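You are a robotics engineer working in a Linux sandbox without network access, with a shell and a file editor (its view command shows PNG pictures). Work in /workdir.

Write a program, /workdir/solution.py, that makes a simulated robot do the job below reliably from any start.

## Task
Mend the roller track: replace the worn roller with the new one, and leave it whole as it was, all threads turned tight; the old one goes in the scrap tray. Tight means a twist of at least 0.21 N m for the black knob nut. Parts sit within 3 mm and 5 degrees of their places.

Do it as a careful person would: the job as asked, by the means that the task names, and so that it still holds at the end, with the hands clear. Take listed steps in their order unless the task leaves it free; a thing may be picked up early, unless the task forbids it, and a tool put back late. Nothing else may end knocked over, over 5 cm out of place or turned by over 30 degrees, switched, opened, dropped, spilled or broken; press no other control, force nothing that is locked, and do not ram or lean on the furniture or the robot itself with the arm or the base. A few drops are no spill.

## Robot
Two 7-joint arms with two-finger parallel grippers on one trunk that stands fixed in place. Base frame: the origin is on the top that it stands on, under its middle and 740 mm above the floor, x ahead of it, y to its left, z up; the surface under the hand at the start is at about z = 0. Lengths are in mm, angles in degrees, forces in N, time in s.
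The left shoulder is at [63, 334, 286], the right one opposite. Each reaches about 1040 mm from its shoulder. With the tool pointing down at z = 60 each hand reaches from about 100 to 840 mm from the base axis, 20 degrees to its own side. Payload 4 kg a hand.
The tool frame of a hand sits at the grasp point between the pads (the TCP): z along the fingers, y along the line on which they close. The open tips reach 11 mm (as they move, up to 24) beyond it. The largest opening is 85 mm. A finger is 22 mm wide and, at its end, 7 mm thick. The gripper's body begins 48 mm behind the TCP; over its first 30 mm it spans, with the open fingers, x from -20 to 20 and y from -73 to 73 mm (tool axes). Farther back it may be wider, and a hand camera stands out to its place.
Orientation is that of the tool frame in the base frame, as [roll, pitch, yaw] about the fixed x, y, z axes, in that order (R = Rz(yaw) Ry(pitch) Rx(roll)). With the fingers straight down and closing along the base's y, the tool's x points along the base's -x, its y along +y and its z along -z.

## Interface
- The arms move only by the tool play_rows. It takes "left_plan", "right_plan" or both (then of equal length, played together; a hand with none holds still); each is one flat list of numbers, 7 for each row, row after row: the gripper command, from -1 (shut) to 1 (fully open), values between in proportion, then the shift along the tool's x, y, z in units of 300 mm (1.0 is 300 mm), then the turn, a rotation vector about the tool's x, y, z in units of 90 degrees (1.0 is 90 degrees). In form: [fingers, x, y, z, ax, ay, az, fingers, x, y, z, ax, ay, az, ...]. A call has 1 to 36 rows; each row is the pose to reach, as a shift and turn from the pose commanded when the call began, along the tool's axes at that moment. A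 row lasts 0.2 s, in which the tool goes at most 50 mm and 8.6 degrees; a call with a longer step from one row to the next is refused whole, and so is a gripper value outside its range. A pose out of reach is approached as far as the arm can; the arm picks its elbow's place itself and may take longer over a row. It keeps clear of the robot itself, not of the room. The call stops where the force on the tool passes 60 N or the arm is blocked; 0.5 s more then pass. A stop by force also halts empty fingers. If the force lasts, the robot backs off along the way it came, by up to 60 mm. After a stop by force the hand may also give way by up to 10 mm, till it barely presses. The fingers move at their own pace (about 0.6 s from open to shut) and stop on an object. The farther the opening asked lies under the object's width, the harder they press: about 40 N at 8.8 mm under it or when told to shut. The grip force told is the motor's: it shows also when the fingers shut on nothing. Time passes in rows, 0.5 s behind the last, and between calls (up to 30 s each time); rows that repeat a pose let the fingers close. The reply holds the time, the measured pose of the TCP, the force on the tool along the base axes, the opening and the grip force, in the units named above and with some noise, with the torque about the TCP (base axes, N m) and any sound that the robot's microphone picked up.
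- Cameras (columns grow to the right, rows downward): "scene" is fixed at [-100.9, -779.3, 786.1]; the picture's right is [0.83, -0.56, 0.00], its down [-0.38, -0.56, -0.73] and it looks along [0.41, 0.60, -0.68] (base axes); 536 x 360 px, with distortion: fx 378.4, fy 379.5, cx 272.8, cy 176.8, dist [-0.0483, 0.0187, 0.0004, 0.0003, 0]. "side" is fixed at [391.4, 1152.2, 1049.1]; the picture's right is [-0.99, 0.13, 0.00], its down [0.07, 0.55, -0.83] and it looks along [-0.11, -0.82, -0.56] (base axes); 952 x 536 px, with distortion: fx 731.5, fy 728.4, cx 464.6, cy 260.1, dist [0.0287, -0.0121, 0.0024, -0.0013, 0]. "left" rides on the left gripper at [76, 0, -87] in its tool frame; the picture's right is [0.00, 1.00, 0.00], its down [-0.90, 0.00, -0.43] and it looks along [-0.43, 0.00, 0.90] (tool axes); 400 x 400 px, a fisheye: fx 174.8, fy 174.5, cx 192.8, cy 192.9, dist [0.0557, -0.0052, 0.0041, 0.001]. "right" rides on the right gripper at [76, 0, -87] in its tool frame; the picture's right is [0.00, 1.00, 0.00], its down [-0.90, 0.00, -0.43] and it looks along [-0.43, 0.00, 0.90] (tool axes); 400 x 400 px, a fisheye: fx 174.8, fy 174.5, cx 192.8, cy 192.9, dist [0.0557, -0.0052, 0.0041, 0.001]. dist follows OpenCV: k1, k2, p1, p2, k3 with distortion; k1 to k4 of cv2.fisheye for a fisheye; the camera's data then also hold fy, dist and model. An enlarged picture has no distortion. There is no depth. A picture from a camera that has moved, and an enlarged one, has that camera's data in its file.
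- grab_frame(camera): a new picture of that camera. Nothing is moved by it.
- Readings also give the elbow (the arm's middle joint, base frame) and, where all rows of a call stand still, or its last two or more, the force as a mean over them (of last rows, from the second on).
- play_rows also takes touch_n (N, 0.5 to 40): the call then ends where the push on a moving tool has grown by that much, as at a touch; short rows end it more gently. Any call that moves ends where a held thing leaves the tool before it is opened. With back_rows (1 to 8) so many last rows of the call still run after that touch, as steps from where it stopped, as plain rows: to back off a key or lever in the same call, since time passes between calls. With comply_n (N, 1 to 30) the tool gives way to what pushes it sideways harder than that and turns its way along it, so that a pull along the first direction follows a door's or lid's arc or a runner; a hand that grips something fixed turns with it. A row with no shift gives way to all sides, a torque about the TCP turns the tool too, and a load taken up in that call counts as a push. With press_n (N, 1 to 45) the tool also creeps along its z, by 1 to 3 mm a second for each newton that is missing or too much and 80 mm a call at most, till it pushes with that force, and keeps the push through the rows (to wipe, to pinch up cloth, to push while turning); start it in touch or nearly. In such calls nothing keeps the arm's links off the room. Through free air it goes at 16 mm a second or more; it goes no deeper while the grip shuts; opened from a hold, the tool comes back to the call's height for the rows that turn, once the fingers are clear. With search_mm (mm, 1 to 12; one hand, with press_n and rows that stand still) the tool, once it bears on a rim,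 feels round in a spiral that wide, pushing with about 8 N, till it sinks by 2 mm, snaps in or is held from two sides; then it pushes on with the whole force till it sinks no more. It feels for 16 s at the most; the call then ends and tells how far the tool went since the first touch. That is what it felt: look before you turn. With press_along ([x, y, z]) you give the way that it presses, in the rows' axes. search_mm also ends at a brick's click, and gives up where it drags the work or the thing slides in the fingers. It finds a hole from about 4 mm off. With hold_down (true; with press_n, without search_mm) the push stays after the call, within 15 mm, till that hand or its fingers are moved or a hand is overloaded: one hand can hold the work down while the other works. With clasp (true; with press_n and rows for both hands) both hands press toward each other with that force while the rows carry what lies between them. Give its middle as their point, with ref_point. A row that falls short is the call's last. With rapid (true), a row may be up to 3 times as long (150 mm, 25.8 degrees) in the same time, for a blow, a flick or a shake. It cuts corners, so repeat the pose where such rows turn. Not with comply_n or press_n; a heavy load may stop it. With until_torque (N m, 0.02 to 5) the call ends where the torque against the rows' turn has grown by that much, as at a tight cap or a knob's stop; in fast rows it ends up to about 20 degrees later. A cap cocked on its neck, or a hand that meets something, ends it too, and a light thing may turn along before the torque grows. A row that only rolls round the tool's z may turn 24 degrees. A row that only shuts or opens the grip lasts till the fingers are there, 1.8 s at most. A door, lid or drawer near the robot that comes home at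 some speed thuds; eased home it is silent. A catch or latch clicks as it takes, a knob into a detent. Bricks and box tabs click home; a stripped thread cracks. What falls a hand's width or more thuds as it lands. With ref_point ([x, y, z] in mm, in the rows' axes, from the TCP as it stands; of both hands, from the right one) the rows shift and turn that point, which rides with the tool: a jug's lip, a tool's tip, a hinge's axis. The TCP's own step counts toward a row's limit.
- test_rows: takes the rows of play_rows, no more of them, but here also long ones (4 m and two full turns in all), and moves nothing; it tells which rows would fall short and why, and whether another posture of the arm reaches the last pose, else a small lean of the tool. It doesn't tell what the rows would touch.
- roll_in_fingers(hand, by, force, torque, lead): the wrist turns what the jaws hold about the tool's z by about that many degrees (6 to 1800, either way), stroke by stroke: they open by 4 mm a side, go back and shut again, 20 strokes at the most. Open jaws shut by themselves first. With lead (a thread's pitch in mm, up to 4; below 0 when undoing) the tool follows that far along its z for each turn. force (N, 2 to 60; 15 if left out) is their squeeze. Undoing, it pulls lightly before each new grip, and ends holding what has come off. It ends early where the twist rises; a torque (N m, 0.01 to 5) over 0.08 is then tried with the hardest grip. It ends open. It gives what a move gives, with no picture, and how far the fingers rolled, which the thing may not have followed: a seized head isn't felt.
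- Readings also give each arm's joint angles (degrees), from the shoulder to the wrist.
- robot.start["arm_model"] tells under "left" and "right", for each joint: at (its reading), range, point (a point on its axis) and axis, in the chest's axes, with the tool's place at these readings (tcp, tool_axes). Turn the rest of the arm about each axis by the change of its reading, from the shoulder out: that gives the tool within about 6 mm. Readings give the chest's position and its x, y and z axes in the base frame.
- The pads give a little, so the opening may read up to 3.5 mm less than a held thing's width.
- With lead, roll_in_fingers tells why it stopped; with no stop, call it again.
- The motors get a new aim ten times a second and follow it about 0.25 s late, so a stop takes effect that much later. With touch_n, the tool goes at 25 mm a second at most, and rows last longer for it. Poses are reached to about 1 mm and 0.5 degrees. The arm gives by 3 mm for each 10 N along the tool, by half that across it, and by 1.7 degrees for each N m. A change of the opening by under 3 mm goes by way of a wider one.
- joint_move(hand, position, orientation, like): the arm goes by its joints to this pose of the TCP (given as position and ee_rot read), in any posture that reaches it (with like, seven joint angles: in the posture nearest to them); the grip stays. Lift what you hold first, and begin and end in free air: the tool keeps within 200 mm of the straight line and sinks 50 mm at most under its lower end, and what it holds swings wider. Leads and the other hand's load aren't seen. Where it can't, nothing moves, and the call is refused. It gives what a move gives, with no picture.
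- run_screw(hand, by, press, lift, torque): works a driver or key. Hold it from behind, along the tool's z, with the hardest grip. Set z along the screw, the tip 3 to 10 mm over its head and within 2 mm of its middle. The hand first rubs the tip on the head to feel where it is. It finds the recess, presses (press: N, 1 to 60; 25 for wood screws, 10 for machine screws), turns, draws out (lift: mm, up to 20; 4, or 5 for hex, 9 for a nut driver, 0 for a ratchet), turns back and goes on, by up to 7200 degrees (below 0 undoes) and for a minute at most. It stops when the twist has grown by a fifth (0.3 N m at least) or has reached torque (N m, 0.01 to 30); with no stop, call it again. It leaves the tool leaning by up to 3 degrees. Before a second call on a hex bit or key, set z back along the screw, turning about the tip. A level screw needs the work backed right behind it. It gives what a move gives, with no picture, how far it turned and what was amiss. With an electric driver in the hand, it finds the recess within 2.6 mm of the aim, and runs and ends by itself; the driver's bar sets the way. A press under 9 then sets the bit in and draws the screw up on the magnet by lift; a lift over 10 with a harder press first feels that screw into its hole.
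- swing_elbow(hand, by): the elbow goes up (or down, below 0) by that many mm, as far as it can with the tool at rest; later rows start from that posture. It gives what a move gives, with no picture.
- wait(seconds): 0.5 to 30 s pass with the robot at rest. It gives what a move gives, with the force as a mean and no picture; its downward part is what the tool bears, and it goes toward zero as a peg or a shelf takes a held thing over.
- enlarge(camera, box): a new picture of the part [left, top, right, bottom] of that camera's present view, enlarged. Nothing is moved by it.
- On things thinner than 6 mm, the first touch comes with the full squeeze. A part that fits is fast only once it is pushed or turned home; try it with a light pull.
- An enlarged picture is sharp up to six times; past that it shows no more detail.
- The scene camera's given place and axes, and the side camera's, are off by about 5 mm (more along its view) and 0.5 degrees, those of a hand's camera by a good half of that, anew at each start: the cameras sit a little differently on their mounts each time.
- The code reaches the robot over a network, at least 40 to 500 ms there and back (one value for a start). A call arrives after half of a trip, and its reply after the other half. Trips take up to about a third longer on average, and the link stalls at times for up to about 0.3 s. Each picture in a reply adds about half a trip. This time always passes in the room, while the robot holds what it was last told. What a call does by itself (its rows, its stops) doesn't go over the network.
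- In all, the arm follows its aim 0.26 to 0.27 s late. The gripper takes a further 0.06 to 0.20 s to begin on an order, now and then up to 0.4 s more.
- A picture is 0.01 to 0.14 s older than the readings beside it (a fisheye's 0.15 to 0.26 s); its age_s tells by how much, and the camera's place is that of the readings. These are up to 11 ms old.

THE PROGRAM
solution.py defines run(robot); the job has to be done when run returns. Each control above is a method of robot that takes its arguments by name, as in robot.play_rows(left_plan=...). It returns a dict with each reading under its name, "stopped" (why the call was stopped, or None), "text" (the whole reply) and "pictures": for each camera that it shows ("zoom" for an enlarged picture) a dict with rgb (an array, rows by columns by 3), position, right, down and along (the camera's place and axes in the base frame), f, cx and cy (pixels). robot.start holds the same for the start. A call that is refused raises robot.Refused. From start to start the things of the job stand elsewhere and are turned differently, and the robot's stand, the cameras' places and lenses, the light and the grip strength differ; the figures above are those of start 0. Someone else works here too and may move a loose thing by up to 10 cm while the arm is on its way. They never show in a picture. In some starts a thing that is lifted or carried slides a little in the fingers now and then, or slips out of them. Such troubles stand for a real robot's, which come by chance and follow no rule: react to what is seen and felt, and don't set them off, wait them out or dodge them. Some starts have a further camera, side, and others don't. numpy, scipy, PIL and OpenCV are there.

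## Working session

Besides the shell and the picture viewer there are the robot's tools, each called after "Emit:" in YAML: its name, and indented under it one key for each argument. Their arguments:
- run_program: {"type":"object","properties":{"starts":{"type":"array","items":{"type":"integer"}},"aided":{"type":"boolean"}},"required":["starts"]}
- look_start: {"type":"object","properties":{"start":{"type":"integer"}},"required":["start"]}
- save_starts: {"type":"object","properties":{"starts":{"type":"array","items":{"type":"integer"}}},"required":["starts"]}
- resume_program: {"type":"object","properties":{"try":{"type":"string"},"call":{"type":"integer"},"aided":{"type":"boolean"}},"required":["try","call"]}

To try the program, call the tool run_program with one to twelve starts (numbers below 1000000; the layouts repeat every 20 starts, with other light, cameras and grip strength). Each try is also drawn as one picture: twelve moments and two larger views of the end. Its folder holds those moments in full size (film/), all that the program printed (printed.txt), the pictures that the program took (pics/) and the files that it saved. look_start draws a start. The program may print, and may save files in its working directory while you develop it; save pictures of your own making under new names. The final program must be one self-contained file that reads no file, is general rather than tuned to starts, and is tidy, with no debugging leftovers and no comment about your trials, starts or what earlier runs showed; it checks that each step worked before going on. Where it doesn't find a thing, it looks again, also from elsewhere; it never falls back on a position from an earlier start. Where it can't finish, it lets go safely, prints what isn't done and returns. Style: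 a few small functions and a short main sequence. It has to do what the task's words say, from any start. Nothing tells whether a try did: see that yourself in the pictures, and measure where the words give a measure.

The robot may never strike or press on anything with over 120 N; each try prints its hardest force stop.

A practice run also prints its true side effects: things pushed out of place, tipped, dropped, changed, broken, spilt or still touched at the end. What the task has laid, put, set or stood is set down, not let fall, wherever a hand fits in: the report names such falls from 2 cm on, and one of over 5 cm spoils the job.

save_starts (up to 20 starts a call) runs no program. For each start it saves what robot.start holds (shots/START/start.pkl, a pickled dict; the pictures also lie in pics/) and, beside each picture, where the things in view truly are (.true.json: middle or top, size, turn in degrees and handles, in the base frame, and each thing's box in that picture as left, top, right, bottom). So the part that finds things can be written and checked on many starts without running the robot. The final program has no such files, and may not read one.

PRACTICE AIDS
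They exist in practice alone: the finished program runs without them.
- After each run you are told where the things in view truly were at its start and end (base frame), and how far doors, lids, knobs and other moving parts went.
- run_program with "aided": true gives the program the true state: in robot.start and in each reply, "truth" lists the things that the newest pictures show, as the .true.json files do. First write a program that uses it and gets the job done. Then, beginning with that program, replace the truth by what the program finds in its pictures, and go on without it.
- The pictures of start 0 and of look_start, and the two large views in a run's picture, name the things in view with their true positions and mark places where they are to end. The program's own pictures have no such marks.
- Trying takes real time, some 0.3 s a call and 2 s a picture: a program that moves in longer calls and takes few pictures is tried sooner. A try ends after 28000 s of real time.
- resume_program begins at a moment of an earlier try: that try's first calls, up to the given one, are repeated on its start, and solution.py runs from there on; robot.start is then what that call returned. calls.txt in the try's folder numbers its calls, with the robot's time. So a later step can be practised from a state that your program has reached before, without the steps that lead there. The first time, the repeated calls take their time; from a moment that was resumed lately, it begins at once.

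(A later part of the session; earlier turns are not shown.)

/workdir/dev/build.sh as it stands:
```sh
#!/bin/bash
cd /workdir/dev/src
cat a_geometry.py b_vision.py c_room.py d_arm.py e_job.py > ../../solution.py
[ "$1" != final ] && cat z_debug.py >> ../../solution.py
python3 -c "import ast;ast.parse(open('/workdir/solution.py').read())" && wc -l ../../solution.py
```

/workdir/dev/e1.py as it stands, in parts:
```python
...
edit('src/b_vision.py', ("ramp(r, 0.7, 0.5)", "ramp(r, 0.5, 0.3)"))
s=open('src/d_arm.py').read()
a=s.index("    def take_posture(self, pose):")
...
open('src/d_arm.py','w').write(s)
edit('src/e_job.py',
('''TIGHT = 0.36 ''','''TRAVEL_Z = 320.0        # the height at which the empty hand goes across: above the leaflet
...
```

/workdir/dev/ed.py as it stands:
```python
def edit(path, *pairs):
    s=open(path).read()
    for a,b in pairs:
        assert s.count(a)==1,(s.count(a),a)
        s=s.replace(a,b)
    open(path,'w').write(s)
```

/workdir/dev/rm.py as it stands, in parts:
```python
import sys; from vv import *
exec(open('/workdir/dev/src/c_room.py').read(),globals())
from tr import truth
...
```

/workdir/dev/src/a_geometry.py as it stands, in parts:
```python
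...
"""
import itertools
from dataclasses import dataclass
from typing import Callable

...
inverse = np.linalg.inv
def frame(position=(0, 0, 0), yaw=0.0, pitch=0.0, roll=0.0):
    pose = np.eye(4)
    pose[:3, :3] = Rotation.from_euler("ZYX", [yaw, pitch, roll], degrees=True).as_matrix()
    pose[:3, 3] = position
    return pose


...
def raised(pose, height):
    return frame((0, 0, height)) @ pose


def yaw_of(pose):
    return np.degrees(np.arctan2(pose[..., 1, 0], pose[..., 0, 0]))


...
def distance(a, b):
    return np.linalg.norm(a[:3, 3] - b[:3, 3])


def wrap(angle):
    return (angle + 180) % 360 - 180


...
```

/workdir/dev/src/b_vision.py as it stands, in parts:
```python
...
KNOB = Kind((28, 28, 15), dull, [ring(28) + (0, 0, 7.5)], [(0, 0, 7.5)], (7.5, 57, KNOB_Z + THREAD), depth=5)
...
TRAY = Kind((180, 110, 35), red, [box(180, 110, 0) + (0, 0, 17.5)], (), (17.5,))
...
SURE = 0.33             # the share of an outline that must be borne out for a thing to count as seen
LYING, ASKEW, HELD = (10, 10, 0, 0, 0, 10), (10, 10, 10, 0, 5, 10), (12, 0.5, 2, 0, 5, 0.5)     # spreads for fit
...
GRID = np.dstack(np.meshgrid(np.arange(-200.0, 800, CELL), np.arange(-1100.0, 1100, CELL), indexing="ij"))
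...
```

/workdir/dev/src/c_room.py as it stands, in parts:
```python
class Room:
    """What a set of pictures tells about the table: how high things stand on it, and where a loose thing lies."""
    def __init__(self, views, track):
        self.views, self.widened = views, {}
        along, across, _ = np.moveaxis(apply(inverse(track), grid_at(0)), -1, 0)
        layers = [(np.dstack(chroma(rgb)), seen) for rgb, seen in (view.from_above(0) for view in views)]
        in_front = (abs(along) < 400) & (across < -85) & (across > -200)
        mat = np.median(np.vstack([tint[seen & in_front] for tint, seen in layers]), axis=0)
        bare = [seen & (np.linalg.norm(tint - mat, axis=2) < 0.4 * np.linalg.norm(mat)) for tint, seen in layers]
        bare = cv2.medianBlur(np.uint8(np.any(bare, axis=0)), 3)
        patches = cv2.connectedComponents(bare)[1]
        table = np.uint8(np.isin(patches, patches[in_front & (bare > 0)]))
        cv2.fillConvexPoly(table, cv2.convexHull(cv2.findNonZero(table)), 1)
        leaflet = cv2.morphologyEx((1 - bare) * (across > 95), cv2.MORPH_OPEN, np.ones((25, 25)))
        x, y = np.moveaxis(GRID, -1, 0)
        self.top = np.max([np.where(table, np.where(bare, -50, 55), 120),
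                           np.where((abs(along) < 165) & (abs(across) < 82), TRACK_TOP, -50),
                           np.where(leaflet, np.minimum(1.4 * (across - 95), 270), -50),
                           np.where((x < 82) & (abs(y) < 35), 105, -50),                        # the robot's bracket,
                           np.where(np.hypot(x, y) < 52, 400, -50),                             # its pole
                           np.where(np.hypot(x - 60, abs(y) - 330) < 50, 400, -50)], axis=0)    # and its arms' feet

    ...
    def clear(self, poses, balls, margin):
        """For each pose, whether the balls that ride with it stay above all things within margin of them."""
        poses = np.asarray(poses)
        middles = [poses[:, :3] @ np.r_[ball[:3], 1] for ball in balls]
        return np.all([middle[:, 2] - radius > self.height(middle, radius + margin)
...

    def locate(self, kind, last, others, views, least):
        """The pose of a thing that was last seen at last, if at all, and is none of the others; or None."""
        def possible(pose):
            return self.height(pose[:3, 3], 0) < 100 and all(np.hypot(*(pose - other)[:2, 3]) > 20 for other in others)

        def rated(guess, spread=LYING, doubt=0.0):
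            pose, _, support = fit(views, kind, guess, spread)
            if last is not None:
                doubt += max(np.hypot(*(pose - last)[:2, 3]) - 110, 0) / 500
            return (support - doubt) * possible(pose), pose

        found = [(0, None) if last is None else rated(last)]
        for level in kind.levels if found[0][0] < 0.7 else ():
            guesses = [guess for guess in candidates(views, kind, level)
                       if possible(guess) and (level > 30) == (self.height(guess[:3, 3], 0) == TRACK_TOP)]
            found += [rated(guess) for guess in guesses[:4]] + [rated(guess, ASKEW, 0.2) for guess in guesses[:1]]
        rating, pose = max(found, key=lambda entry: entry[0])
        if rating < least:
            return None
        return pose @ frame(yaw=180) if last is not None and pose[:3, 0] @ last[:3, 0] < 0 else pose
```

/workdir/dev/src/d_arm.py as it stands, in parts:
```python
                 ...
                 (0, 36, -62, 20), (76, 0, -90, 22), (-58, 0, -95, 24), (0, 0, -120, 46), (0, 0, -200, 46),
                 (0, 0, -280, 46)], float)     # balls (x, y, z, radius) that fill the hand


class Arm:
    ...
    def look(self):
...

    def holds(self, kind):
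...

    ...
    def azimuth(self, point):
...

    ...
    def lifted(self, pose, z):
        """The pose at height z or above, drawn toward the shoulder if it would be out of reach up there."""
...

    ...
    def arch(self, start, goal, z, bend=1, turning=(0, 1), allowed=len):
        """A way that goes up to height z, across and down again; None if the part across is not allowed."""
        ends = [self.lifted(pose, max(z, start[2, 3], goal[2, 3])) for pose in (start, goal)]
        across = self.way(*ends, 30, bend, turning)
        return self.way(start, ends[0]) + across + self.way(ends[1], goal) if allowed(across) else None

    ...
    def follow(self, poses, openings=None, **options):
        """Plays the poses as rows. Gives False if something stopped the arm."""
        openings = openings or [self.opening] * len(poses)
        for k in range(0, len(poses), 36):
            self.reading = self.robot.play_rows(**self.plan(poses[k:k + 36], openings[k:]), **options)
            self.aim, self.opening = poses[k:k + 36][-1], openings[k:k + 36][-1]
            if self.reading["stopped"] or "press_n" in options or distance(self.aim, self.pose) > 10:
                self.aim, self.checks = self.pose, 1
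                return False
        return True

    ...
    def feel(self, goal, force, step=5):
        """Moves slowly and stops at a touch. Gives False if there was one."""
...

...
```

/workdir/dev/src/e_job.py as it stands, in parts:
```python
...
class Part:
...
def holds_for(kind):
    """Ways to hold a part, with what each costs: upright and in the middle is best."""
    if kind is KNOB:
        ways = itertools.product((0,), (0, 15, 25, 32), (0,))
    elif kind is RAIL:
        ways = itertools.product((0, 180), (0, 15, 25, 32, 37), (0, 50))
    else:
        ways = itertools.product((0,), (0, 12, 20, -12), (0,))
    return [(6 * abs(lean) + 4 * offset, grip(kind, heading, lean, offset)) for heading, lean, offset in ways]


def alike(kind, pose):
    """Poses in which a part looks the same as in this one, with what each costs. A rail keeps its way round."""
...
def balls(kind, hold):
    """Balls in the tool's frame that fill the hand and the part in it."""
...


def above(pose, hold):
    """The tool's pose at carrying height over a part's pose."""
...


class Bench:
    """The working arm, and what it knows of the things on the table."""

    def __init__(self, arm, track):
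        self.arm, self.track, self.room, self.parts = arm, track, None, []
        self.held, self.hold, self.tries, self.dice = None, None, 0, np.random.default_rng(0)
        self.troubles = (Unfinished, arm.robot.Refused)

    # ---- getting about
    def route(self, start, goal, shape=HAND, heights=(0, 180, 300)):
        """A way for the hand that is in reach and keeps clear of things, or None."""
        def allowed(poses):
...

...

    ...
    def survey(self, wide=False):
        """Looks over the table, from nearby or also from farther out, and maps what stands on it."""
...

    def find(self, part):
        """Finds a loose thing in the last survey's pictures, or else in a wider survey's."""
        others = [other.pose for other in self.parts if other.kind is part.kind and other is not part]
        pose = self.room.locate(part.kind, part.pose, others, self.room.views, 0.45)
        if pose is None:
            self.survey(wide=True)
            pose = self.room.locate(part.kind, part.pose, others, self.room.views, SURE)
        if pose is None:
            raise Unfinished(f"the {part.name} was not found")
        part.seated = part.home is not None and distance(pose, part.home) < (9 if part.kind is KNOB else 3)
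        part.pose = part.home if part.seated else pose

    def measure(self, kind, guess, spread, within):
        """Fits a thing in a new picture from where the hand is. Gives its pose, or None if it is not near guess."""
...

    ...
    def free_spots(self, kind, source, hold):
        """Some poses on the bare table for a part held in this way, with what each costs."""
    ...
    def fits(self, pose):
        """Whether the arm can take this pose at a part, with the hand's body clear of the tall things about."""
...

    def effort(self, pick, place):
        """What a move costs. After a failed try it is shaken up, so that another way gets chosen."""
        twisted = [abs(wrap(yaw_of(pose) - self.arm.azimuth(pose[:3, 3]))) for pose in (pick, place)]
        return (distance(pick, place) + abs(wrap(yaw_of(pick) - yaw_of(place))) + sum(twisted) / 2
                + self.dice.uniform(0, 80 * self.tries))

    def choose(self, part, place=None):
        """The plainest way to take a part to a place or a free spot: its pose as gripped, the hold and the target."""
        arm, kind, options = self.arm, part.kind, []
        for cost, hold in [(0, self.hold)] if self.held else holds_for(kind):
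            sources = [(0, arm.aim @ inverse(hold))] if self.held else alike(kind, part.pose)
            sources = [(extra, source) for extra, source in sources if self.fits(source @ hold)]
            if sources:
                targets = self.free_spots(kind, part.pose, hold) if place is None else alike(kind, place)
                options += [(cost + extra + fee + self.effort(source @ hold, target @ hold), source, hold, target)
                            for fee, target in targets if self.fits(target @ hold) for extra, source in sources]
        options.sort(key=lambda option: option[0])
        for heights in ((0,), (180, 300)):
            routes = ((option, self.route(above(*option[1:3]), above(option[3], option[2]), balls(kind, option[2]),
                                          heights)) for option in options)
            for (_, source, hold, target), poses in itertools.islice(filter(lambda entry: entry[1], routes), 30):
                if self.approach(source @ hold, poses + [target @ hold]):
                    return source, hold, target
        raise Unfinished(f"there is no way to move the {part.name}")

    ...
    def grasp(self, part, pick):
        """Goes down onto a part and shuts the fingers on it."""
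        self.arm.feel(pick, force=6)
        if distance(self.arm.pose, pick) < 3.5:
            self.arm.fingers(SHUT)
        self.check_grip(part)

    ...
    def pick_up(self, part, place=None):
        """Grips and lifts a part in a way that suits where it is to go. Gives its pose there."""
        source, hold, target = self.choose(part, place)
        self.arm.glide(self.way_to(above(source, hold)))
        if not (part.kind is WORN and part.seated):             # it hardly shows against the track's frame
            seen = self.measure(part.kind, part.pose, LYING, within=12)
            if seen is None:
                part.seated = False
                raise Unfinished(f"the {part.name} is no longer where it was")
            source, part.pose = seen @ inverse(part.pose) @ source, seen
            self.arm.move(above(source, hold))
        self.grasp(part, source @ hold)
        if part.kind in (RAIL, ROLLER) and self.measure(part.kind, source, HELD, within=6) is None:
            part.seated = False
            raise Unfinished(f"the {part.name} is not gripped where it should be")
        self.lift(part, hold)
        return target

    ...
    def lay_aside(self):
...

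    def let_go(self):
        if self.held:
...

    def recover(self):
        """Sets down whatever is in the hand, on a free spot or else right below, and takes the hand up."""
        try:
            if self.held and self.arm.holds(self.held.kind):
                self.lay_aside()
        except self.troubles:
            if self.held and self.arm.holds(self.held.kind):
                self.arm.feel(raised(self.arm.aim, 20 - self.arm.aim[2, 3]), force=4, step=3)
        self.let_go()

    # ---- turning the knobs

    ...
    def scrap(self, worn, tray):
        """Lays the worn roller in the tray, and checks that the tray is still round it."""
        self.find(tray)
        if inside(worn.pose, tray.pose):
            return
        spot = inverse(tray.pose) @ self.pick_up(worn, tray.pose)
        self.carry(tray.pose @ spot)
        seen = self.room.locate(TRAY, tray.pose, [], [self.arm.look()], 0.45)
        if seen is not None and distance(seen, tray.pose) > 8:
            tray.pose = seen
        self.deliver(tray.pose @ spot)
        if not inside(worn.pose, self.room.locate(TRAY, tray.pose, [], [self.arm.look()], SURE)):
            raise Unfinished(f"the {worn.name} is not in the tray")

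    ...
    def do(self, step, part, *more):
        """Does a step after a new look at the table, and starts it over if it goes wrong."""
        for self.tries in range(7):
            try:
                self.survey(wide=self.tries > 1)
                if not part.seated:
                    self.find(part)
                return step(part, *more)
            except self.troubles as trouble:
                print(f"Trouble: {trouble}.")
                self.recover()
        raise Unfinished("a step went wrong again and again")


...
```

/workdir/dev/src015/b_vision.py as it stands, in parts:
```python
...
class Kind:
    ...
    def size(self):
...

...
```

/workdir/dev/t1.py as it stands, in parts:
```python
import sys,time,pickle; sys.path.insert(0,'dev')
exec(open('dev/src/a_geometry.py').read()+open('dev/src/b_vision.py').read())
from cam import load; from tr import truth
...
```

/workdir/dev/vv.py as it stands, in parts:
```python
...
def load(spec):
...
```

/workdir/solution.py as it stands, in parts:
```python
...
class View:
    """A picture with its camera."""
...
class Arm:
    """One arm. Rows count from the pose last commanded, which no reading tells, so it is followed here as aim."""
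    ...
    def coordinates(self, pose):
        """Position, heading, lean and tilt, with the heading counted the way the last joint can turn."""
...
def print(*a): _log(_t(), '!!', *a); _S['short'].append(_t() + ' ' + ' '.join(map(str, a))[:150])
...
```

```bash
cd /workdir/runs && cut -c1-300 019_start13/log.txt | grep -v ' twist \|until_torque' | grep -v 'take_posture.*True' | awk '($1>520 && $1<640) || ($1>950 && $1<1060)' | head -70; grep -h 'take_posture.*False' 019*/log.txt | cut -c1-200
```

```text
 529.7   fit v031 roller guess [ 104.2 -137.8   14.    30.7    0.     0. ] -> [ 103.9 -138.1   14.    30.6    0.     0. ] sup 1.00 ('TRUE', [112.0, -135.0, 28.0], -59.0, 90) 
 529.7   locate roller 1 fits -> [ 103.9 -138.1   14.    30.6    0.     0. ] ('TRUE', [112.0, -135.0, 28.0], -59.0, 90)
 529.7 > put_in new roller 
 532.9   choose new roller pick [ 106.4 -136.6   31.3   30.6   12.    -0. ] place [ 243.  -484.6   53.3    0.1   12.    -0. ] target [ 240.2 -484.6   36.     0.1    0.     0. ]
 535.4   fit v032 roller guess [ 103.9 -138.1   14.    30.6    0.     0. ] -> [  99.9 -141.9   14.    30.7    0.     0. ] sup 0.50 ('TRUE', [112.0, -135.0, 28.0], -59.0, 90) 
 541.0    f 18 ['touch_n'] [ 101.6 -140.1   31.4   30.6   12.    -0.2] lag [ 0.8 -0.4 -0.1] F [0.0, 0.4, -0.6] Tz -0.01 gap 38.5 0.1 J [ 60  31  -9 144  -9  15 -28]  
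 542.0   fit v033 roller guess [  99.9 -141.9   14.    30.7    0.     0. ] -> [ 108.2 -136.7   17.1   30.9   -4.6   -0. ] sup 0.29 ('TRUE', [111.0, -134.0, 28.0], -60.0, 90) 
 542.0 !! Trouble: the new roller is not gripped where it should be.
 542.0 > recover  
 545.5 > survey  {'wide': False}
 557.0   fit v036 roller guess [  99.9 -141.9   14.    30.7    0.     0. ] -> [ 103.8 -137.2   14.    30.6    0.     0. ] sup 1.00 ('TRUE', [111.0, -134.0, 28.0], -59.0, 90) 
 557.0   locate roller 1 fits -> [ 103.8 -137.2   14.    30.6    0.     0. ] ('TRUE', [111.0, -134.0, 28.0], -59.0, 90)
 557.0 > put_in new roller 
 564.0   choose new roller pick [ 106.2 -135.8   31.3   30.6   12.    -0. ] place [ 243.  -484.6   53.3    0.1   12.    -0. ] target [ 240.2 -484.6   36.     0.1    0.     0. ]
 566.5   fit v037 roller guess [ 103.8 -137.2   14.    30.6    0.     0. ] -> [  99.4 -141.    14.    30.4    0.     0. ] sup 0.53 ('TRUE', [111.0, -134.0, 28.0], -59.0, 90) 
 572.1    f 18 ['touch_n'] [ 101.7 -138.6   31.4   30.5   11.9   -0. ] lag [ 0.1 -0.9 -0.1] F [0.1, 1.1, 0.8] Tz 0.0 gap 37.9 0.1 J [ 60  31  -9 144 -10  15 -28]  
 573.1   fit v038 roller guess [  99.4 -141.    14.    30.4    0.     0. ] -> [ 110.2 -133.9   18.2   30.9   -9.4   -0. ] sup 0.29 ('TRUE', [111.0, -134.0, 28.0], -60.0, 90) 
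 573.1 !! Trouble: the new roller is not gripped where it should be.
 573.1 > recover  
 576.2 > survey  {'wide': True}
 616.9   fit v045 roller guess [  99.4 -141.    14.    30.4    0.     0. ] -> [ 110.9 -131.9   14.    30.4    0.     0. ] sup 0.35 ('TRUE', [111.0, -134.0, 28.0], -60.0, 90) 
 616.9   locate roller 5 fits -> [ 110.5 -133.1   28.    30.3    0.     0. ] ('TRUE', [111.0, -134.0, 28.0], -60.0, 90)
 616.9 > put_in new roller 
 630.9   choose new roller pick [ 114.4 -130.7   45.8   30.3   20.    -0. ] place [ 244.8 -484.6   53.8    0.1   20.    -0. ] target [ 240.2 -484.6   36.     0.1    0.     0. ]
 633.5   fit v046 roller guess [ 110.5 -133.1   28.    30.3    0.     0. ] -> [ 110.8 -132.9   28.    30.3    0.     0. ] sup 0.86 ('TRUE', [111.0, -134.0, 28.0], -60.0, 90) 
 638.4    f 15 ['touch_n'] [ 115.6 -131.4   45.5   30.6   20.     0.2] lag [-0.8  0.8  0.3] F [-0.3, 0.8, -1.2] Tz -0.01 gap 37.9 0.1 J [ 60  32   0 135 -19  32 -11]  
 639.6   fit v047 roller guess [ 110.8 -132.9   28.    30.3    0.     0. ] -> [ 108.8 -134.4   26.8   30.3    0.1    0. ] sup 1.00 ('TRUE', [111.0, -134.0, 28.0], -60.0, 90) 
 951.6   run_down far knob (True, -100)
 954.8 > survey  {'wide': False}
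 970.0   fit v071 black knob nut guess [ 280.  -176.     7.5   45.1    0.     0. ] -> [ 281.8 -172.9    7.5   45.1    0.     0. ] sup 0.86 ('TRUE', [281.0, -173.0, 8.0], -67.0, 0) 
 970.0   locate black knob nut 1 fits -> [ 281.8 -172.9    7.5   45.1    0.     0. ] ('TRUE', [281.0, -173.0, 8.0], -67.0, 0)
 970.0 > screw_on near knob 
 972.8   choose near knob pick [ 287.3 -171.4   28.4   15.1   25.    -0. ] place [ 177.8 -409.7   96.4    0.1   25.    -0. ] target [ 172.1 -409.7   75.5    0.1    0.     0. ]
 975.4   fit v072 black knob nut guess [ 281.8 -172.9    7.5   45.1    0.     0. ] -> [ 280.8 -172.8    7.5   45.1    0.     0. ] sup 1.00 ('TRUE', [281.0, -173.0, 8.0], -67.0, 0) 
 981.1    f 19 ['touch_n'] [ 286.1 -171.4   29.    15.    25.2   -0. ] lag [ 0.2  0.1 -0.6] F [0.7, -1.1, 0.4] Tz 0.02 gap 38.0 0.0 J [ 21  43 -10 115   1  47 -16]  
 984.3    f 19 ['touch_n'] [ 285.7 -171.8   60.    15.    25.1   -0. ] lag [ 0.6  0.5 60.9] F [-1.3, 1.0, -1.0] Tz -0.01 gap 0.1 35.0 J [ 21  38 -11 115   0  52 -16] stopped in row 8 (right hand): the held thing left the tool; the commanded pose is now the measured one 
 984.3 !! Trouble: the near knob did not come up.
 984.3 > recover  
 986.9 > survey  {'wide': False}
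 998.2   fit v075 black knob nut guess [ 280.8 -172.8    7.5   45.1    0.     0. ] -> [ 281.1 -171.7    7.5   45.1    0.     0. ] sup 0.92 ('TRUE', [281.0, -171.0, 8.0], -63.0, 0) 
 998.2   locate black knob nut 1 fits -> [ 281.1 -171.7    7.5   45.1    0.     0. ] ('TRUE', [281.0, -171.0, 8.0], -63.0, 0)
 998.2 > screw_on near knob 
1003.4   choose near knob pick [ 286.6 -170.3   28.4   15.1   25.    -0. ] place [ 177.  -406.9   96.4   30.1   25.    -0. ] target [ 172.1 -409.7   75.5   30.1    0.     0. ]
1005.9   fit v076 black knob nut guess [ 281.1 -171.7    7.5   45.1    0.     0. ] -> [ 280.7 -170.7    7.5   45.1    0.     0. ] sup 1.00 ('TRUE', [281.0, -171.0, 8.0], -63.0, 0) 
1011.5    f 19 ['touch_n'] [ 285.  -169.3   28.    15.1   25.     0.2] lag [1.2 0.1 0.4] F [0.3, 0.1, 0.0] Tz -0.03 gap 37.9 0.0 J [ 20  43 -12 115   2  47 -18]  
1017.2    f 19 ['touch_n'] [ 285.5 -170.7  121.4   15.1   24.9    0.2] lag [ 0.7  1.5 -0.5] F [0.9, 0.3, -0.5] Tz 0.03 gap 25.8 43.7 J [ 18  31 -14 112   0  62 -17]  
1020.2   fit v077 black knob nut guess [ 174.5 -408.9  100.1   30.2   -0.2   -0.1] -> [ 173.7 -408.6   99.8   30.2   -0.2   -0.1] sup 0.56 ('TRUE', [174.0, -409.0, 101.0], -38.0, 1) 
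1024.2    f 10 ['touch_n'] [ 177.1 -407.1   96.1   30.2   24.6    0.1] lag [-0.1  0.2 -4.7] F [1.1, 0.3, 1.5] Tz 0.01 gap 25.8 44.2 J [ -6  20  -4 144  23  39  12] stopped in row 10 (right hand): the force on the tool changed by as much as was asked; the commanded pose now lies on the row's li 
1024.2   lower  True
1034.3    f 7 ['touch_n'] [ 177.1 -408.    96.6   24.5   25.    -0.1] lag [ 0.2  0.6 -0.2] F [0.4, 0.0, 0.8] Tz 0.0 gap 38.2 0.1 J [-19  22 -16 143  26  42   4]  
1035.5   take_hold near knob (25, np.int64(60))
 618.6   take_posture  ('right', False, array([ 100.5, -719.3,  320. ,  -89.5,   37. ,   -0. ]), array([ 52.,   3., -13., 101.,   1.,  76.,  -0.]))
 626.4   take_posture  ('right', False, array([ 100.5, -719.3,  320. ,  -89.5,   37. ,   -0. ]), array([-89.,  39., -12.,  60.,   2., 117., -10.]))
 626.4   take_posture  ('right', False, array([ 100.5, -719.3,  320. ,  -89.5,   37. ,   -0. ]), array([-89.,  39., -12.,  60.,   2., 117., -10.]))
 627.5   take_posture  ('right', False, array([ 100.5, -719.3,  320. ,  -89.5,   37. ,   -0. ]), array([-90.,  39., -12.,  60.,   2., 118.,  -9.]))
 639.6   take_posture  ('right', False, array([ 100.2, -718.6,  320. ,  -89.4,   37. ,   -0. ]), array([ 62.,   2.,  -2., 102.,   0.,  76.,   0.]))
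 647.2   take_posture  ('right', False, array([ 100.2, -718.6,  320. ,  -89.4,   37. ,   -0. ]), array([-85.,  38.,  -1.,  60.,  -2., 117.,  -4.]))
 647.2   take_posture  ('right', False, array([ 100.2, -718.6,  320. ,  -89.4,   37. ,   -0. ]), array([-85.,  38.,  -1.,  60.,  -2., 117.,  -4.]))
 648.3   take_posture  ('right', False, array([ 100.2, -718.6,  320. ,  -89.4,   37. ,   -0. ]), array([-85.,  38.,  -1.,  60.,  -2., 118.,  -4.]))
 707.8   take_posture  ('right', False, array([ 101.9, -719.4,  320. ,  -89.6,   37. ,   -0. ]), array([ 52.,   3., -14., 102.,   1.,  76.,  -1.]))
 722.7   take_posture  ('right', False, array([ 101.9, -719.4,  320. ,  -89.6,   37. ,   -0. ]), array([-85.,  38.,  -2.,  60.,  -2., 117.,  -5.]))
 722.7   take_posture  ('right', False, array([ 101.9, -719.4,  320. ,  -89.6,   37. ,   -0. ]), array([-85.,  38.,  -2.,  60.,  -2., 117.,  -5.]))
 723.8   take_posture  ('right', False, array([ 101.9, -719.4,  320. ,  -89.6,   37. ,   -0. ]), array([-88.,  39.,  -7.,  60.,  -0., 118.,  -7.]))
 773.8   take_posture  ('right', False, array([ 101.8, -719.2,  320. ,  -89.6,   37. ,   -0. ]), array([ 50.,   3., -14., 102.,   0.,  76.,  -0.]))
 788.2   take_posture  ('right', False, array([ 101.8, -719.2,  320. ,  -89.6,   37. ,   -0. ]), array([-85.,  38.,  -2.,  60.,  -2., 118.,  -5.]))
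 788.2   take_posture  ('right', False, array([ 101.8, -719.2,  320. ,  -89.6,   37. ,   -0. ]), array([-85.,  38.,  -2.,  60.,  -2., 118.,  -5.]))
 789.3   take_posture  ('right', False, array([ 101.8, -719.2,  320. ,  -89.6,   37. ,   -0. ]), array([-86.,  38.,  -2.,  60.,  -2., 118.,  -5.]))
 839.7   take_posture  ('right', False, array([ 101.8, -719.5,  320. ,  -89.7,   37. ,   -0. ]), array([ 64.,   2.,  -0., 102.,   0.,  76.,  -0.]))
 853.5   take_posture  ('right', False, array([ 101.8, -719.5,  320. ,  -89.7,   37. ,   -0. ]), array([-84.,  38.,  -0.,  60.,  -2., 117.,  -4.]))
 853.5   take_posture  ('right', False, array([ 101.8, -719.5,  320. ,  -89.7,   37. ,   -0. ]), array([-84.,  38.,  -0.,  60.,  -2., 117.,  -4.]))
 854.5   take_posture  ('right', False, array([ 101.8, -719.5,  320. ,  -89.7,   37. ,   -0. ]), array([-89.,  38.,  -8.,  60.,   0., 117.,  -7.]))
 906.3   take_posture  ('right', False, array([ 101.8, -719.4,  320. ,  -89.7,   37. ,   -0. ]), array([ 51.,   3., -14., 101.,   1.,  76.,  -0.]))
 922.0   take_posture  ('right', False, array([ 101.8, -719.4,  320. ,  -89.7,   37. ,   -0. ]), array([-85.,  38.,  -3.,  60.,  -1., 118.,  -6.]))
 922.0   take_posture  ('right', False, array([ 101.8, -719.4,  320. ,  -89.7,   37. ,   -0. ]), array([-85.,  38.,  -3.,  60.,  -1., 118.,  -6.]))
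 923.1   take_posture  ('right', False, array([ 101.8, -719.4,  320. ,  -89.7,   37. ,   -0. ]), array([-86.,  38.,  -3.,  60.,  -2., 117.,  -5.]))
 970.4   take_posture  ('right', False, array([ 101.8, -719.4,  320. ,  -89.7,   37. ,    0. ]), array([ 61.,   2.,  -3., 102.,  -0.,  76.,   0.]))
 984.4   take_posture  ('right', False, array([ 101.8, -719.4,  320. ,  -89.7,   37. ,    0. ]), array([-85.,  38.,  -2.,  60.,  -2., 117.,  -5.]))
 984.4   take_posture  ('right', False, array([ 101.8, -719.4,  320. ,  -89.7,   37. ,    0. ]), array([-85.,  38.,  -2.,  60.,  -2., 117.,  -5.]))
 985.5   take_posture  ('right', False, array([ 101.8, -719.4,  320. ,  -89.7,   37. ,    0. ]), array([-85.,  38.,  -2.,  60.,  -2., 118.,  -5.]))
```

View /workdir/runs/019_start14/film.png

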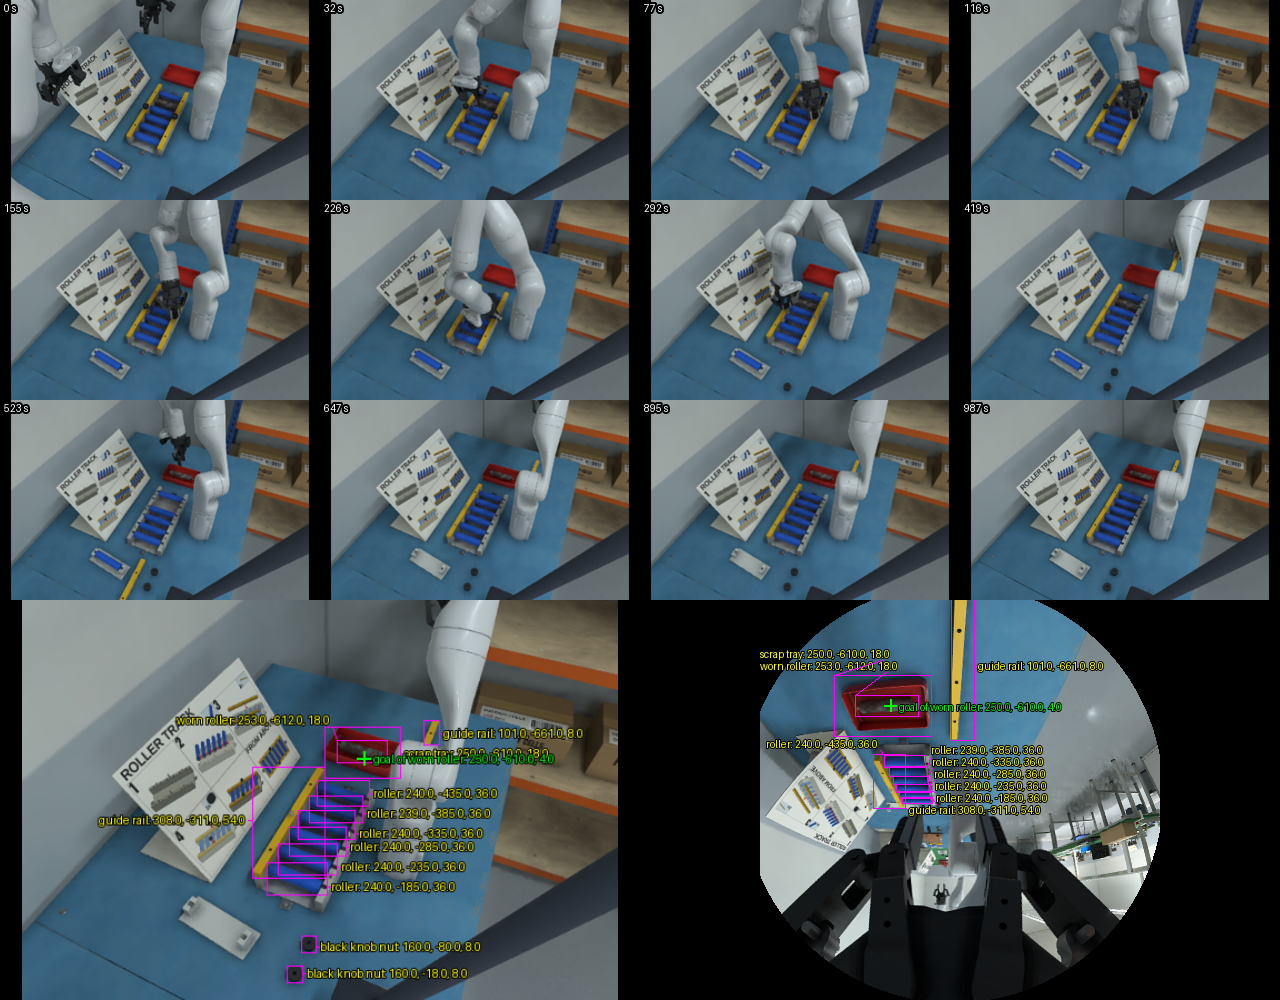

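```bash
cd /workdir/dev && cat > e2.py <<'EOF'
from ed import edit
edit('src/c_room.py',
("np.where(table, np.where(bare, -50, 55), 120),", "np.where(table, np.where(bare, -50, 55), 600),      # a wall or shelf may stand beside it"),
)
edit('src/d_arm.py',
('''                 (0, 0, -280, 46)], float)     # balls (x, y, z, radius) that fill the hand
''','''                 (0, 0, -300, 60)], float)     # balls (x, y, z, radius) that fill the hand and the wrist
FINGERS = np.array([(0, -30, 8, 16), (0, 30, 8, 16)], float)     # the room that the fingers need beside a part
'''),
('''        """A way that goes up to height z, across and down again; None if the part across is not allowed."""
        ends = [self.lifted(pose, max(z, start[2, 3], goal[2, 3])) for pose in (start, goal)]
''','''        """A way that goes across at height z or above; None if that part of it is not allowed."""
        ends = [self.lifted(pose, z) for pose in (start, goal)]
'''),
('''            if self.reading["stopped"] or "press_n" in options or distance(self.aim, self.pose) > 10:
''','''            short = distance(self.aim, self.pose) > (2 if "out of reach" in self.reading["text"] else 10)
            if self.reading["stopped"] or "press_n" in options or short:
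'''),
)
edit('src/e_job.py',
('''(0, 15, 25, 32, 37), (0, 50))''','''(0, 15, 25, 32, 37), (0, 50, 100, 145))'''),
('''        self.held, self.hold, self.tries, self.dice = None, None, 0, np.random.default_rng(0)
''','''        self.held, self.hold, self.mishaps, self.dice = None, None, [], np.random.default_rng(0)
'''),
('''    def find(self, part):
        """Finds a loose thing in the last survey's pictures, or else in a wider survey's."""
        others = [other.pose for other in self.parts if other.kind is part.kind and other is not part]
        pose = self.room.locate(part.kind, part.pose, others, self.room.views, 0.45)
        if pose is None:
            self.survey(wide=True)
            pose = self.room.locate(part.kind, part.pose, others, self.room.views, SURE)
''','''    def locate(self, part, views, least=SURE):
        others = [other.pose for other in self.parts if other.kind is part.kind and other is not part]
        return self.room.locate(part.kind, part.pose, others, views, least)

    def find(self, part):
        """Finds a loose thing in the last survey's pictures, or else in a wider survey's."""
        pose = self.locate(part, self.room.views, 0.45)
        if pose is None:
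            self.survey(wide=True)
            pose = self.locate(part, self.room.views)
'''),
('''    def effort(self, pick, place):
        """What a move costs. After a failed try it is shaken up, so that another way gets chosen."""
        twisted = [abs(wrap(yaw_of(pose) - self.arm.azimuth(pose[:3, 3]))) for pose in (pick, place)]
        return (distance(pick, place) + abs(wrap(yaw_of(pick) - yaw_of(place))) + sum(twisted) / 2
                + self.dice.uniform(0, 80 * self.tries))
''','''    def awkwardness(self, pose):
        """What a pose of the hand costs: for a twisted wrist, for cramped fingers, and if it went wrong before."""
        twisted = abs(wrap(yaw_of(pose) - self.arm.azimuth(pose[:3, 3])))
        cramped = not self.room.clear([raised(pose, 55)], FINGERS, 0)
        failures = sum(np.linalg.norm((pose - mishap)[:2] @ (40, 0, -60, 1)) < 25 for mishap in self.mishaps)
        return twisted / 2 + 1000 * cramped + 400 * failures + self.dice.uniform(0, 40 * len(self.mishaps))

    def reckon(self, priced, hold):
        """Those of a part's poses that the hand can take with this hold, with their full costs."""
        return [(cost + self.awkwardness(pose @ hold), pose) for cost, pose in priced if self.fits(pose @ hold)]
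'''),
('''            sources = [(0, arm.aim @ inverse(hold))] if self.held else alike(kind, part.pose)
            sources = [(extra, source) for extra, source in sources if self.fits(source @ hold)]
            if sources:
                targets = self.free_spots(kind, part.pose, hold) if place is None else alike(kind, place)
                options += [(cost + extra + fee + self.effort(source @ hold, target @ hold), source, hold, target)
                            for fee, target in targets if self.fits(target @ hold) for extra, source in sources]
''','''            sources = [(0, arm.aim @ inverse(hold))] if self.held else self.reckon(alike(kind, part.pose), hold)
            if sources:
                targets = self.free_spots(kind, part.pose, hold) if place is None else alike(kind, place)
                options += [(cost + extra + fee + effort(source, target), source, hold, target)
                            for fee, target in self.reckon(targets, hold) for extra, source in sources]
'''),
('''class Bench:''','''def effort(source, target):
    return distance(source, target) + abs(wrap(yaw_of(source) - yaw_of(target)))


class Bench:'''),
('''        self.arm.feel(pick, force=6)
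''','''        self.arm.opening = part.kind.size[1] + 10
        self.arm.feel(pick, force=6)
'''),
('''            seen = self.measure(part.kind, part.pose, LYING, within=12)
            if seen is None:
''','''            seen = self.locate(part, [self.arm.look()])
            if seen is None or distance(seen, part.pose) > 25:
'''),
('''            source, part.pose = seen @ inverse(part.pose) @ source, seen
''','''            if part.kind is KNOB:
                seen = frame(seen[:3, 3], yaw_of(part.pose))
            source, part.pose = seen @ inverse(part.pose) @ source, seen
'''),
('''        try:
            if self.held and self.arm.holds(self.held.kind):
                self.lay_aside()
        except self.troubles:
            if self.held and self.arm.holds(self.held.kind):
                self.arm.feel(raised(self.arm.aim, 20 - self.arm.aim[2, 3]), force=4, step=3)
        self.let_go()
''','''        for left in (3, 2, 1, 0):
            self.mishaps.append(self.arm.pose)
            if not (self.held and self.arm.holds(self.held.kind)):
                break
            with suppress(*self.troubles):
                if left:
                    return self.lay_aside()
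                self.arm.feel(raised(self.arm.aim, 20 - self.arm.aim[2, 3]), force=4, step=3)
        self.let_go()
'''),
('''        seen = self.room.locate(TRAY, tray.pose, [], [self.arm.look()], 0.45)''','''        seen = self.locate(tray, [self.arm.look()], 0.45)'''),
('''self.room.locate(TRAY, tray.pose, [], [self.arm.look()], SURE)):''','''self.locate(tray, [self.arm.look()])):'''),
('''        for self.tries in range(7):
            try:
                self.survey(wide=self.tries > 1)
''','''        self.mishaps = []
        for tries in range(8):
            try:
                self.survey(wide=tries > 1)
'''),
)
edit('src/a_geometry.py', ("import itertools\n","import itertools\nfrom contextlib import suppress\n"))
EOF
python3 e2.py && ./build.sh && cat rm.py
```

```text
1058 ../../solution.py
import sys; from vv import *
exec(open('/workdir/dev/src/c_room.py').read(),globals())
from tr import truth
ims=[]
for spec in sys.argv[1:]:
    r,s,ns_=spec.split(':'); ds=[load(f'{r}:{s}:{n}') for n in ns_.split(',')]
    d0=load(f'{r}:{s}:1'); c=np.mean([t['centre'] for t in d0['truth'] if t['name']=='guide rail' and 'centre' in t],0)
    views=[View(d['pic'],d['corr'],d['gap']) for d in ds]
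    room=Room(views,frame(c,-90))
    rgb=np.zeros(GRID.shape[:2]+(3,));w=np.zeros(GRID.shape[:2])
    for v in views:
        a,seen=v.from_above(0); rgb+=a*seen[...,None]; w+=seen
    rgb/=np.maximum(w,1)[...,None]
    t=cv2.applyColorMap(np.clip((room.top+50)*1.2,0,255).astype(np.uint8),cv2.COLORMAP_JET)
    ims.append(np.hstack([rgb[::-1,::-1,::-1].astype(np.uint8),t[::-1,::-1]]))
cv2.imwrite('/tmp/m1.png',cv2.resize(np.vstack(ims),None,fx=1.3,fy=1.3))
```

```bash
cd /workdir/dev && cat > e3.py <<'EOF'
from ed import edit
edit('src/e_job.py',('''            if part.kind is KNOB:
                seen = frame(seen[:3, 3], yaw_of(part.pose))
''',''))
edit('src/c_room.py',('''        if rating < least:
            return None
        return pose @ frame(yaw=180) if last is not None and pose[:3, 0] @ last[:3, 0] < 0 else pose
''','''        if rating < least:
            return None
        turn = 0 if last is None else wrap(yaw_of(last) - yaw_of(pose))
        return pose @ frame(yaw=turn if kind is KNOB else 180 * (abs(turn) > 90))
'''))
EOF
python3 e3.py && ./build.sh && python3 rm.py 19:4:39,40,41 19:14:14,15,16 19:3:14,15,16 19:13:14,15,16 && cat > pl.py <<'EOF'
# pl.py run start views part-spec : offline planning with a stub robot
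import sys,time,pickle,importlib.util,numpy as np
spec=importlib.util.spec_from_file_location('sol','/workdir/solution.py'); S=importlib.util.module_from_spec(spec); sys.modules['sol']=S; spec.loader.exec_module(S)
from vv import load
class Stub:
    class Refused(Exception): pass
    start={'right_position':[300,-300,320],'right_ee_rot':[180,0,0]}
def bench(r,s,ns):
    ds=[load(f'{r}:{s}:{n}') for n in ns]; d0=load(f'{r}:{s}:1')
    c=np.mean([t['centre'] for t in d0['truth'] if t['name']=='guide rail' and 'centre' in t],0)
    b=S.Bench(S.Arm(Stub(),'right'),S.frame(c,-90)); b.room=S.Room([S.View(d['pic'],d['corr'],d['gap']) for d in ds],b.track)
    b.approach=lambda *a:True
    return b
def show(b,p,place=None):
    t=time.time()
    try:
        src,hold,tg=b.choose(p,place); print(p.name,'pick',b.arm.coordinates(src@hold),'place',b.arm.coordinates(tg@hold),'%.1fs'%(time.time()-t))
    except S.Unfinished as e: print(e)
if __name__=='__main__':
    b=bench(19,4,(39,40,41)); home=b.track@S.frame((0,68,0))
    p=S.Part('far rail',S.RAIL,home,S.frame((349,-362.5,8),-85.1)); show(b,p,home); show(b,p)
    for s,ns in ((14,(14,15,16)),(3,(14,15,16)),(13,(14,15,16)),(4,(14,15,16)),(0,(14,15,16)),(16,(14,15,16))):
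        b=bench(19,s,ns)
        for y in (-68,68):
            home=b.track@S.frame((0,y,0)); show(b,S.Part(f'{s} rail {y}',S.RAIL,home,home))
EOF
python3 pl.py
```

```text
1057 ../../solution.py
far rail pick [ 344.7 -312.7   27.5   94.9    0.    -0. ] place [ 308.  -210.    73.5   90.     0.    -0. ] 0.2s
far rail pick [ 344.7 -312.7   27.5   94.9    0.    -0. ] place [ 366.  -704.    27.5    0.     0.    -0. ] 2.4s
14 rail -68 pick [ 172.  -252.8   75.8   90.    32.    -0. ] place [208.   97.2  29.8  90.   32.   -0. ] 3.6s
14 rail 68 pick [ 308.  -310.    73.5  -90.     0.    -0. ] place [  76.  -704.    27.5  -90.     0.    -0. ] 6.6s
3 rail -68 pick [172.  -60.   73.5  90.    0.   -0. ] place [ 316.  -548.    27.5   -0.     0.    -0. ] 2.6s
3 rail 68 pick [308.  -60.   73.5  90.    0.   -0. ] place [ 316.  -548.    27.5   -0.     0.    -0. ] 3.9s
13 rail -68 pick [ 172.  -415.7   75.9  -90.    25.    -0. ] place [ 112.  -601.7   29.9  -90.    25.    -0. ] 3.2s
13 rail 68 pick [ 308.  -410.    73.5  -90.     0.    -0. ] place [  52.  -728.    27.5  -90.     0.    -0. ] 6.7s
4 rail -68 pick [ 172.  -206.5   75.5   90.    15.    -0. ] place [124.  129.5  29.5  90.   15.   -0. ] 3.2s
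4 rail 68 pick [ 308.  -260.    73.5  -90.     0.    -0. ] place [  88.  -668.    27.5  -90.     0.    -0. ] 6.7s
0 rail -68 pick [ 222.  -206.5   75.5   90.    15.    -0. ] place [ 139.5 -632.    29.5   -0.    15.    -0. ] 3.6s
0 rail 68 pick [ 358.  -210.    73.5   90.     0.    -0. ] place [ 352.  -668.    27.5   -0.     0.    -0. ] 5.7s
16 rail -68 pick [172.  -60.   73.5  90.    0.   -0. ] place [ 316.  -548.    27.5   -0.     0.    -0. ] 2.1s
16 rail 68 pick [308.  -60.   73.5  90.    0.   -0. ] place [ 316.  -548.    27.5   -0.     0.    -0. ] 3.8s
```

View /tmp/m1.png

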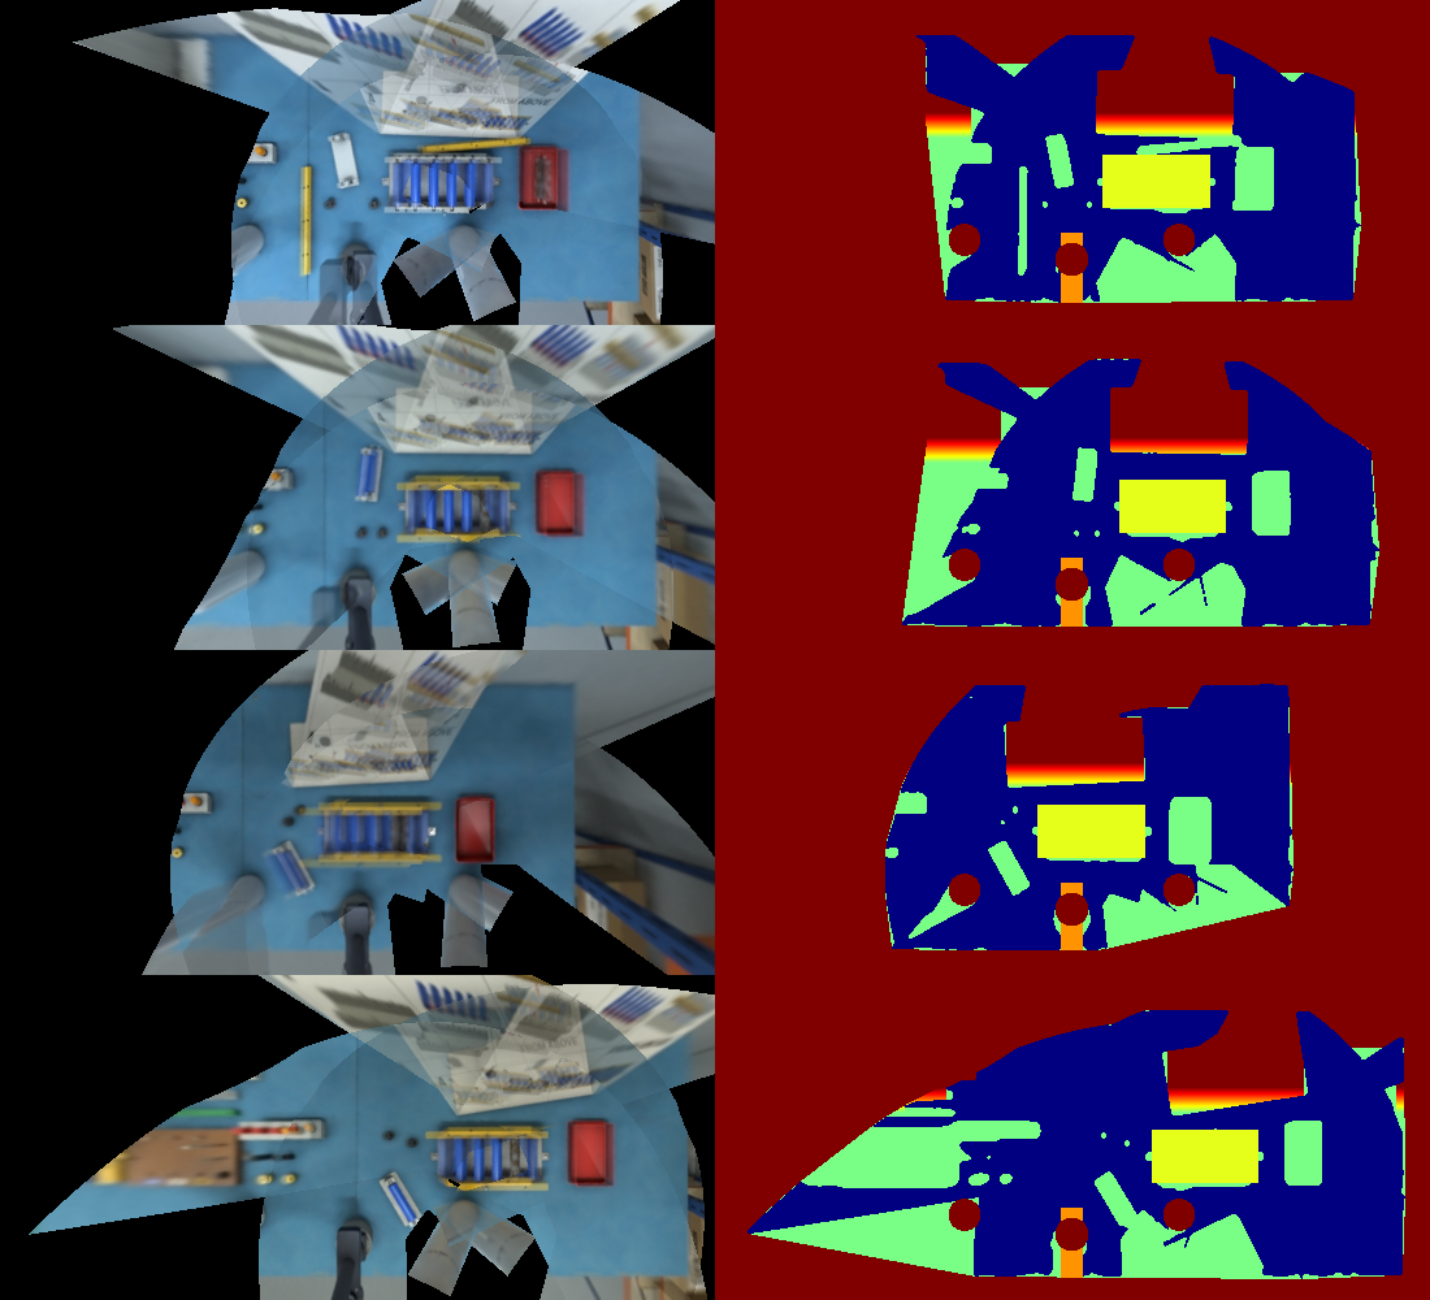

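```bash
cd /workdir/dev && cat > e4.py <<'EOF'
from ed import edit
edit('src/c_room.py',
('''        x, y = np.moveaxis(GRID, -1, 0)
''','''        front = np.min(across[(leaflet > 0) & (abs(along) < 230)], initial=150)
        x, y = np.moveaxis(GRID, -1, 0)
'''),
("np.where(leaflet, np.minimum(1.4 * (across - 95), 270), -50),","np.where(leaflet, np.minimum(1.4 * (across - front) + 10, 270), -50),"))
EOF
python3 e4.py && ./build.sh && cat > x2.py <<'EOF'
from pl import *
b=bench(19,4,(39,40,41)); home=b.track@S.frame((0,68,0)); P=S.frame((349,-362.5,8),-85.1)
for cost,hold in S.holds_for(S.RAIL):
    if cost%24==0 or 1:
        a,t=P@hold,home@hold
        r=b.route(S.above(P,hold),S.above(home,hold),S.balls(S.RAIL,hold))
        if b.fits(a): print(cost,b.arm.coordinates(a),b.awkwardness(a).round(),b.fits(t),b.awkwardness(t).round(),r is not None)
EOF
python3 x2.py
```

```text
1058 ../../solution.py
0 [ 349.  -362.5   27.5  -85.1    0.    -0. ] 1039.0 [ True] 53.0 True
200 [ 353.3 -412.3   27.5  -85.1    0.    -0. ] 1035.0 [ True] 47.0 True
400 [ 357.5 -462.1   27.5  -85.1    0.    -0. ] 1031.0 [ True] 42.0 True
580 [ 361.4 -507.    27.5  -85.1    0.    -0. ] 1027.0 [ True] 37.0 True
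90 [ 349.3 -366.    29.5  -85.1   15.    -0. ] 1039.0 [ True] 53.0 True
290 [ 353.6 -415.8   29.5  -85.1   15.    -0. ] 1034.0 [ True] 47.0 True
670 [ 361.7 -510.5   29.5  -85.1   15.    -0. ] 1027.0 [ True] 36.0 True
150 [ 349.5 -368.2   29.9  -85.1   25.    -0. ] 1039.0 [ True] 52.0 True
730 [ 361.9 -512.7   29.9  -85.1   25.    -0. ] 1027.0 [ True] 36.0 True
772 [ 362.  -514.1   29.8  -85.1   32.    -0. ] 1027.0 [ True] 36.0 True
802 [ 362.1 -515.1   29.4  -85.1   37.    -0. ] 1027.0 [ True] 36.0 True
0 [ 349.  -362.5   27.5   94.9    0.    -0. ] 1051.0 [ True] 37.0 True
200 [ 344.7 -312.7   27.5   94.9    0.    -0. ] 1046.0 [ True] 32.0 True
400 [ 340.5 -262.9   27.5   94.9    0.    -0. ] 1041.0 [ True] 28.0 True
580 [ 336.6 -218.    27.5   94.9    0.    -0. ] 1036.0 [ True] 25.0 True
90 [ 348.7 -359.    29.5   94.9   15.    -0. ] 1050.0 [ True] 37.0 True
290 [ 344.4 -309.2   29.5   94.9   15.    -0. ] 1045.0 [ True] 32.0 True
490 [ 340.2 -259.4   29.5   94.9   15.    -0. ] 1040.0 [ True] 28.0 True
670 [ 336.3 -214.5   29.5   94.9   15.    -0. ] 1036.0 [ True] 24.0 True
150 [ 348.5 -356.8   29.9   94.9   25.    -0. ] 1050.0 [ True] 37.0 True
350 [ 344.2 -307.    29.9   94.9   25.    -0. ] 1045.0 [ True] 32.0 True
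550 [ 340.  -257.2   29.9   94.9   25.    -0. ] 1040.0 [ True] 27.0 True
730 [ 336.1 -212.3   29.9   94.9   25.    -0. ] 1036.0 [ True] 24.0 True
```

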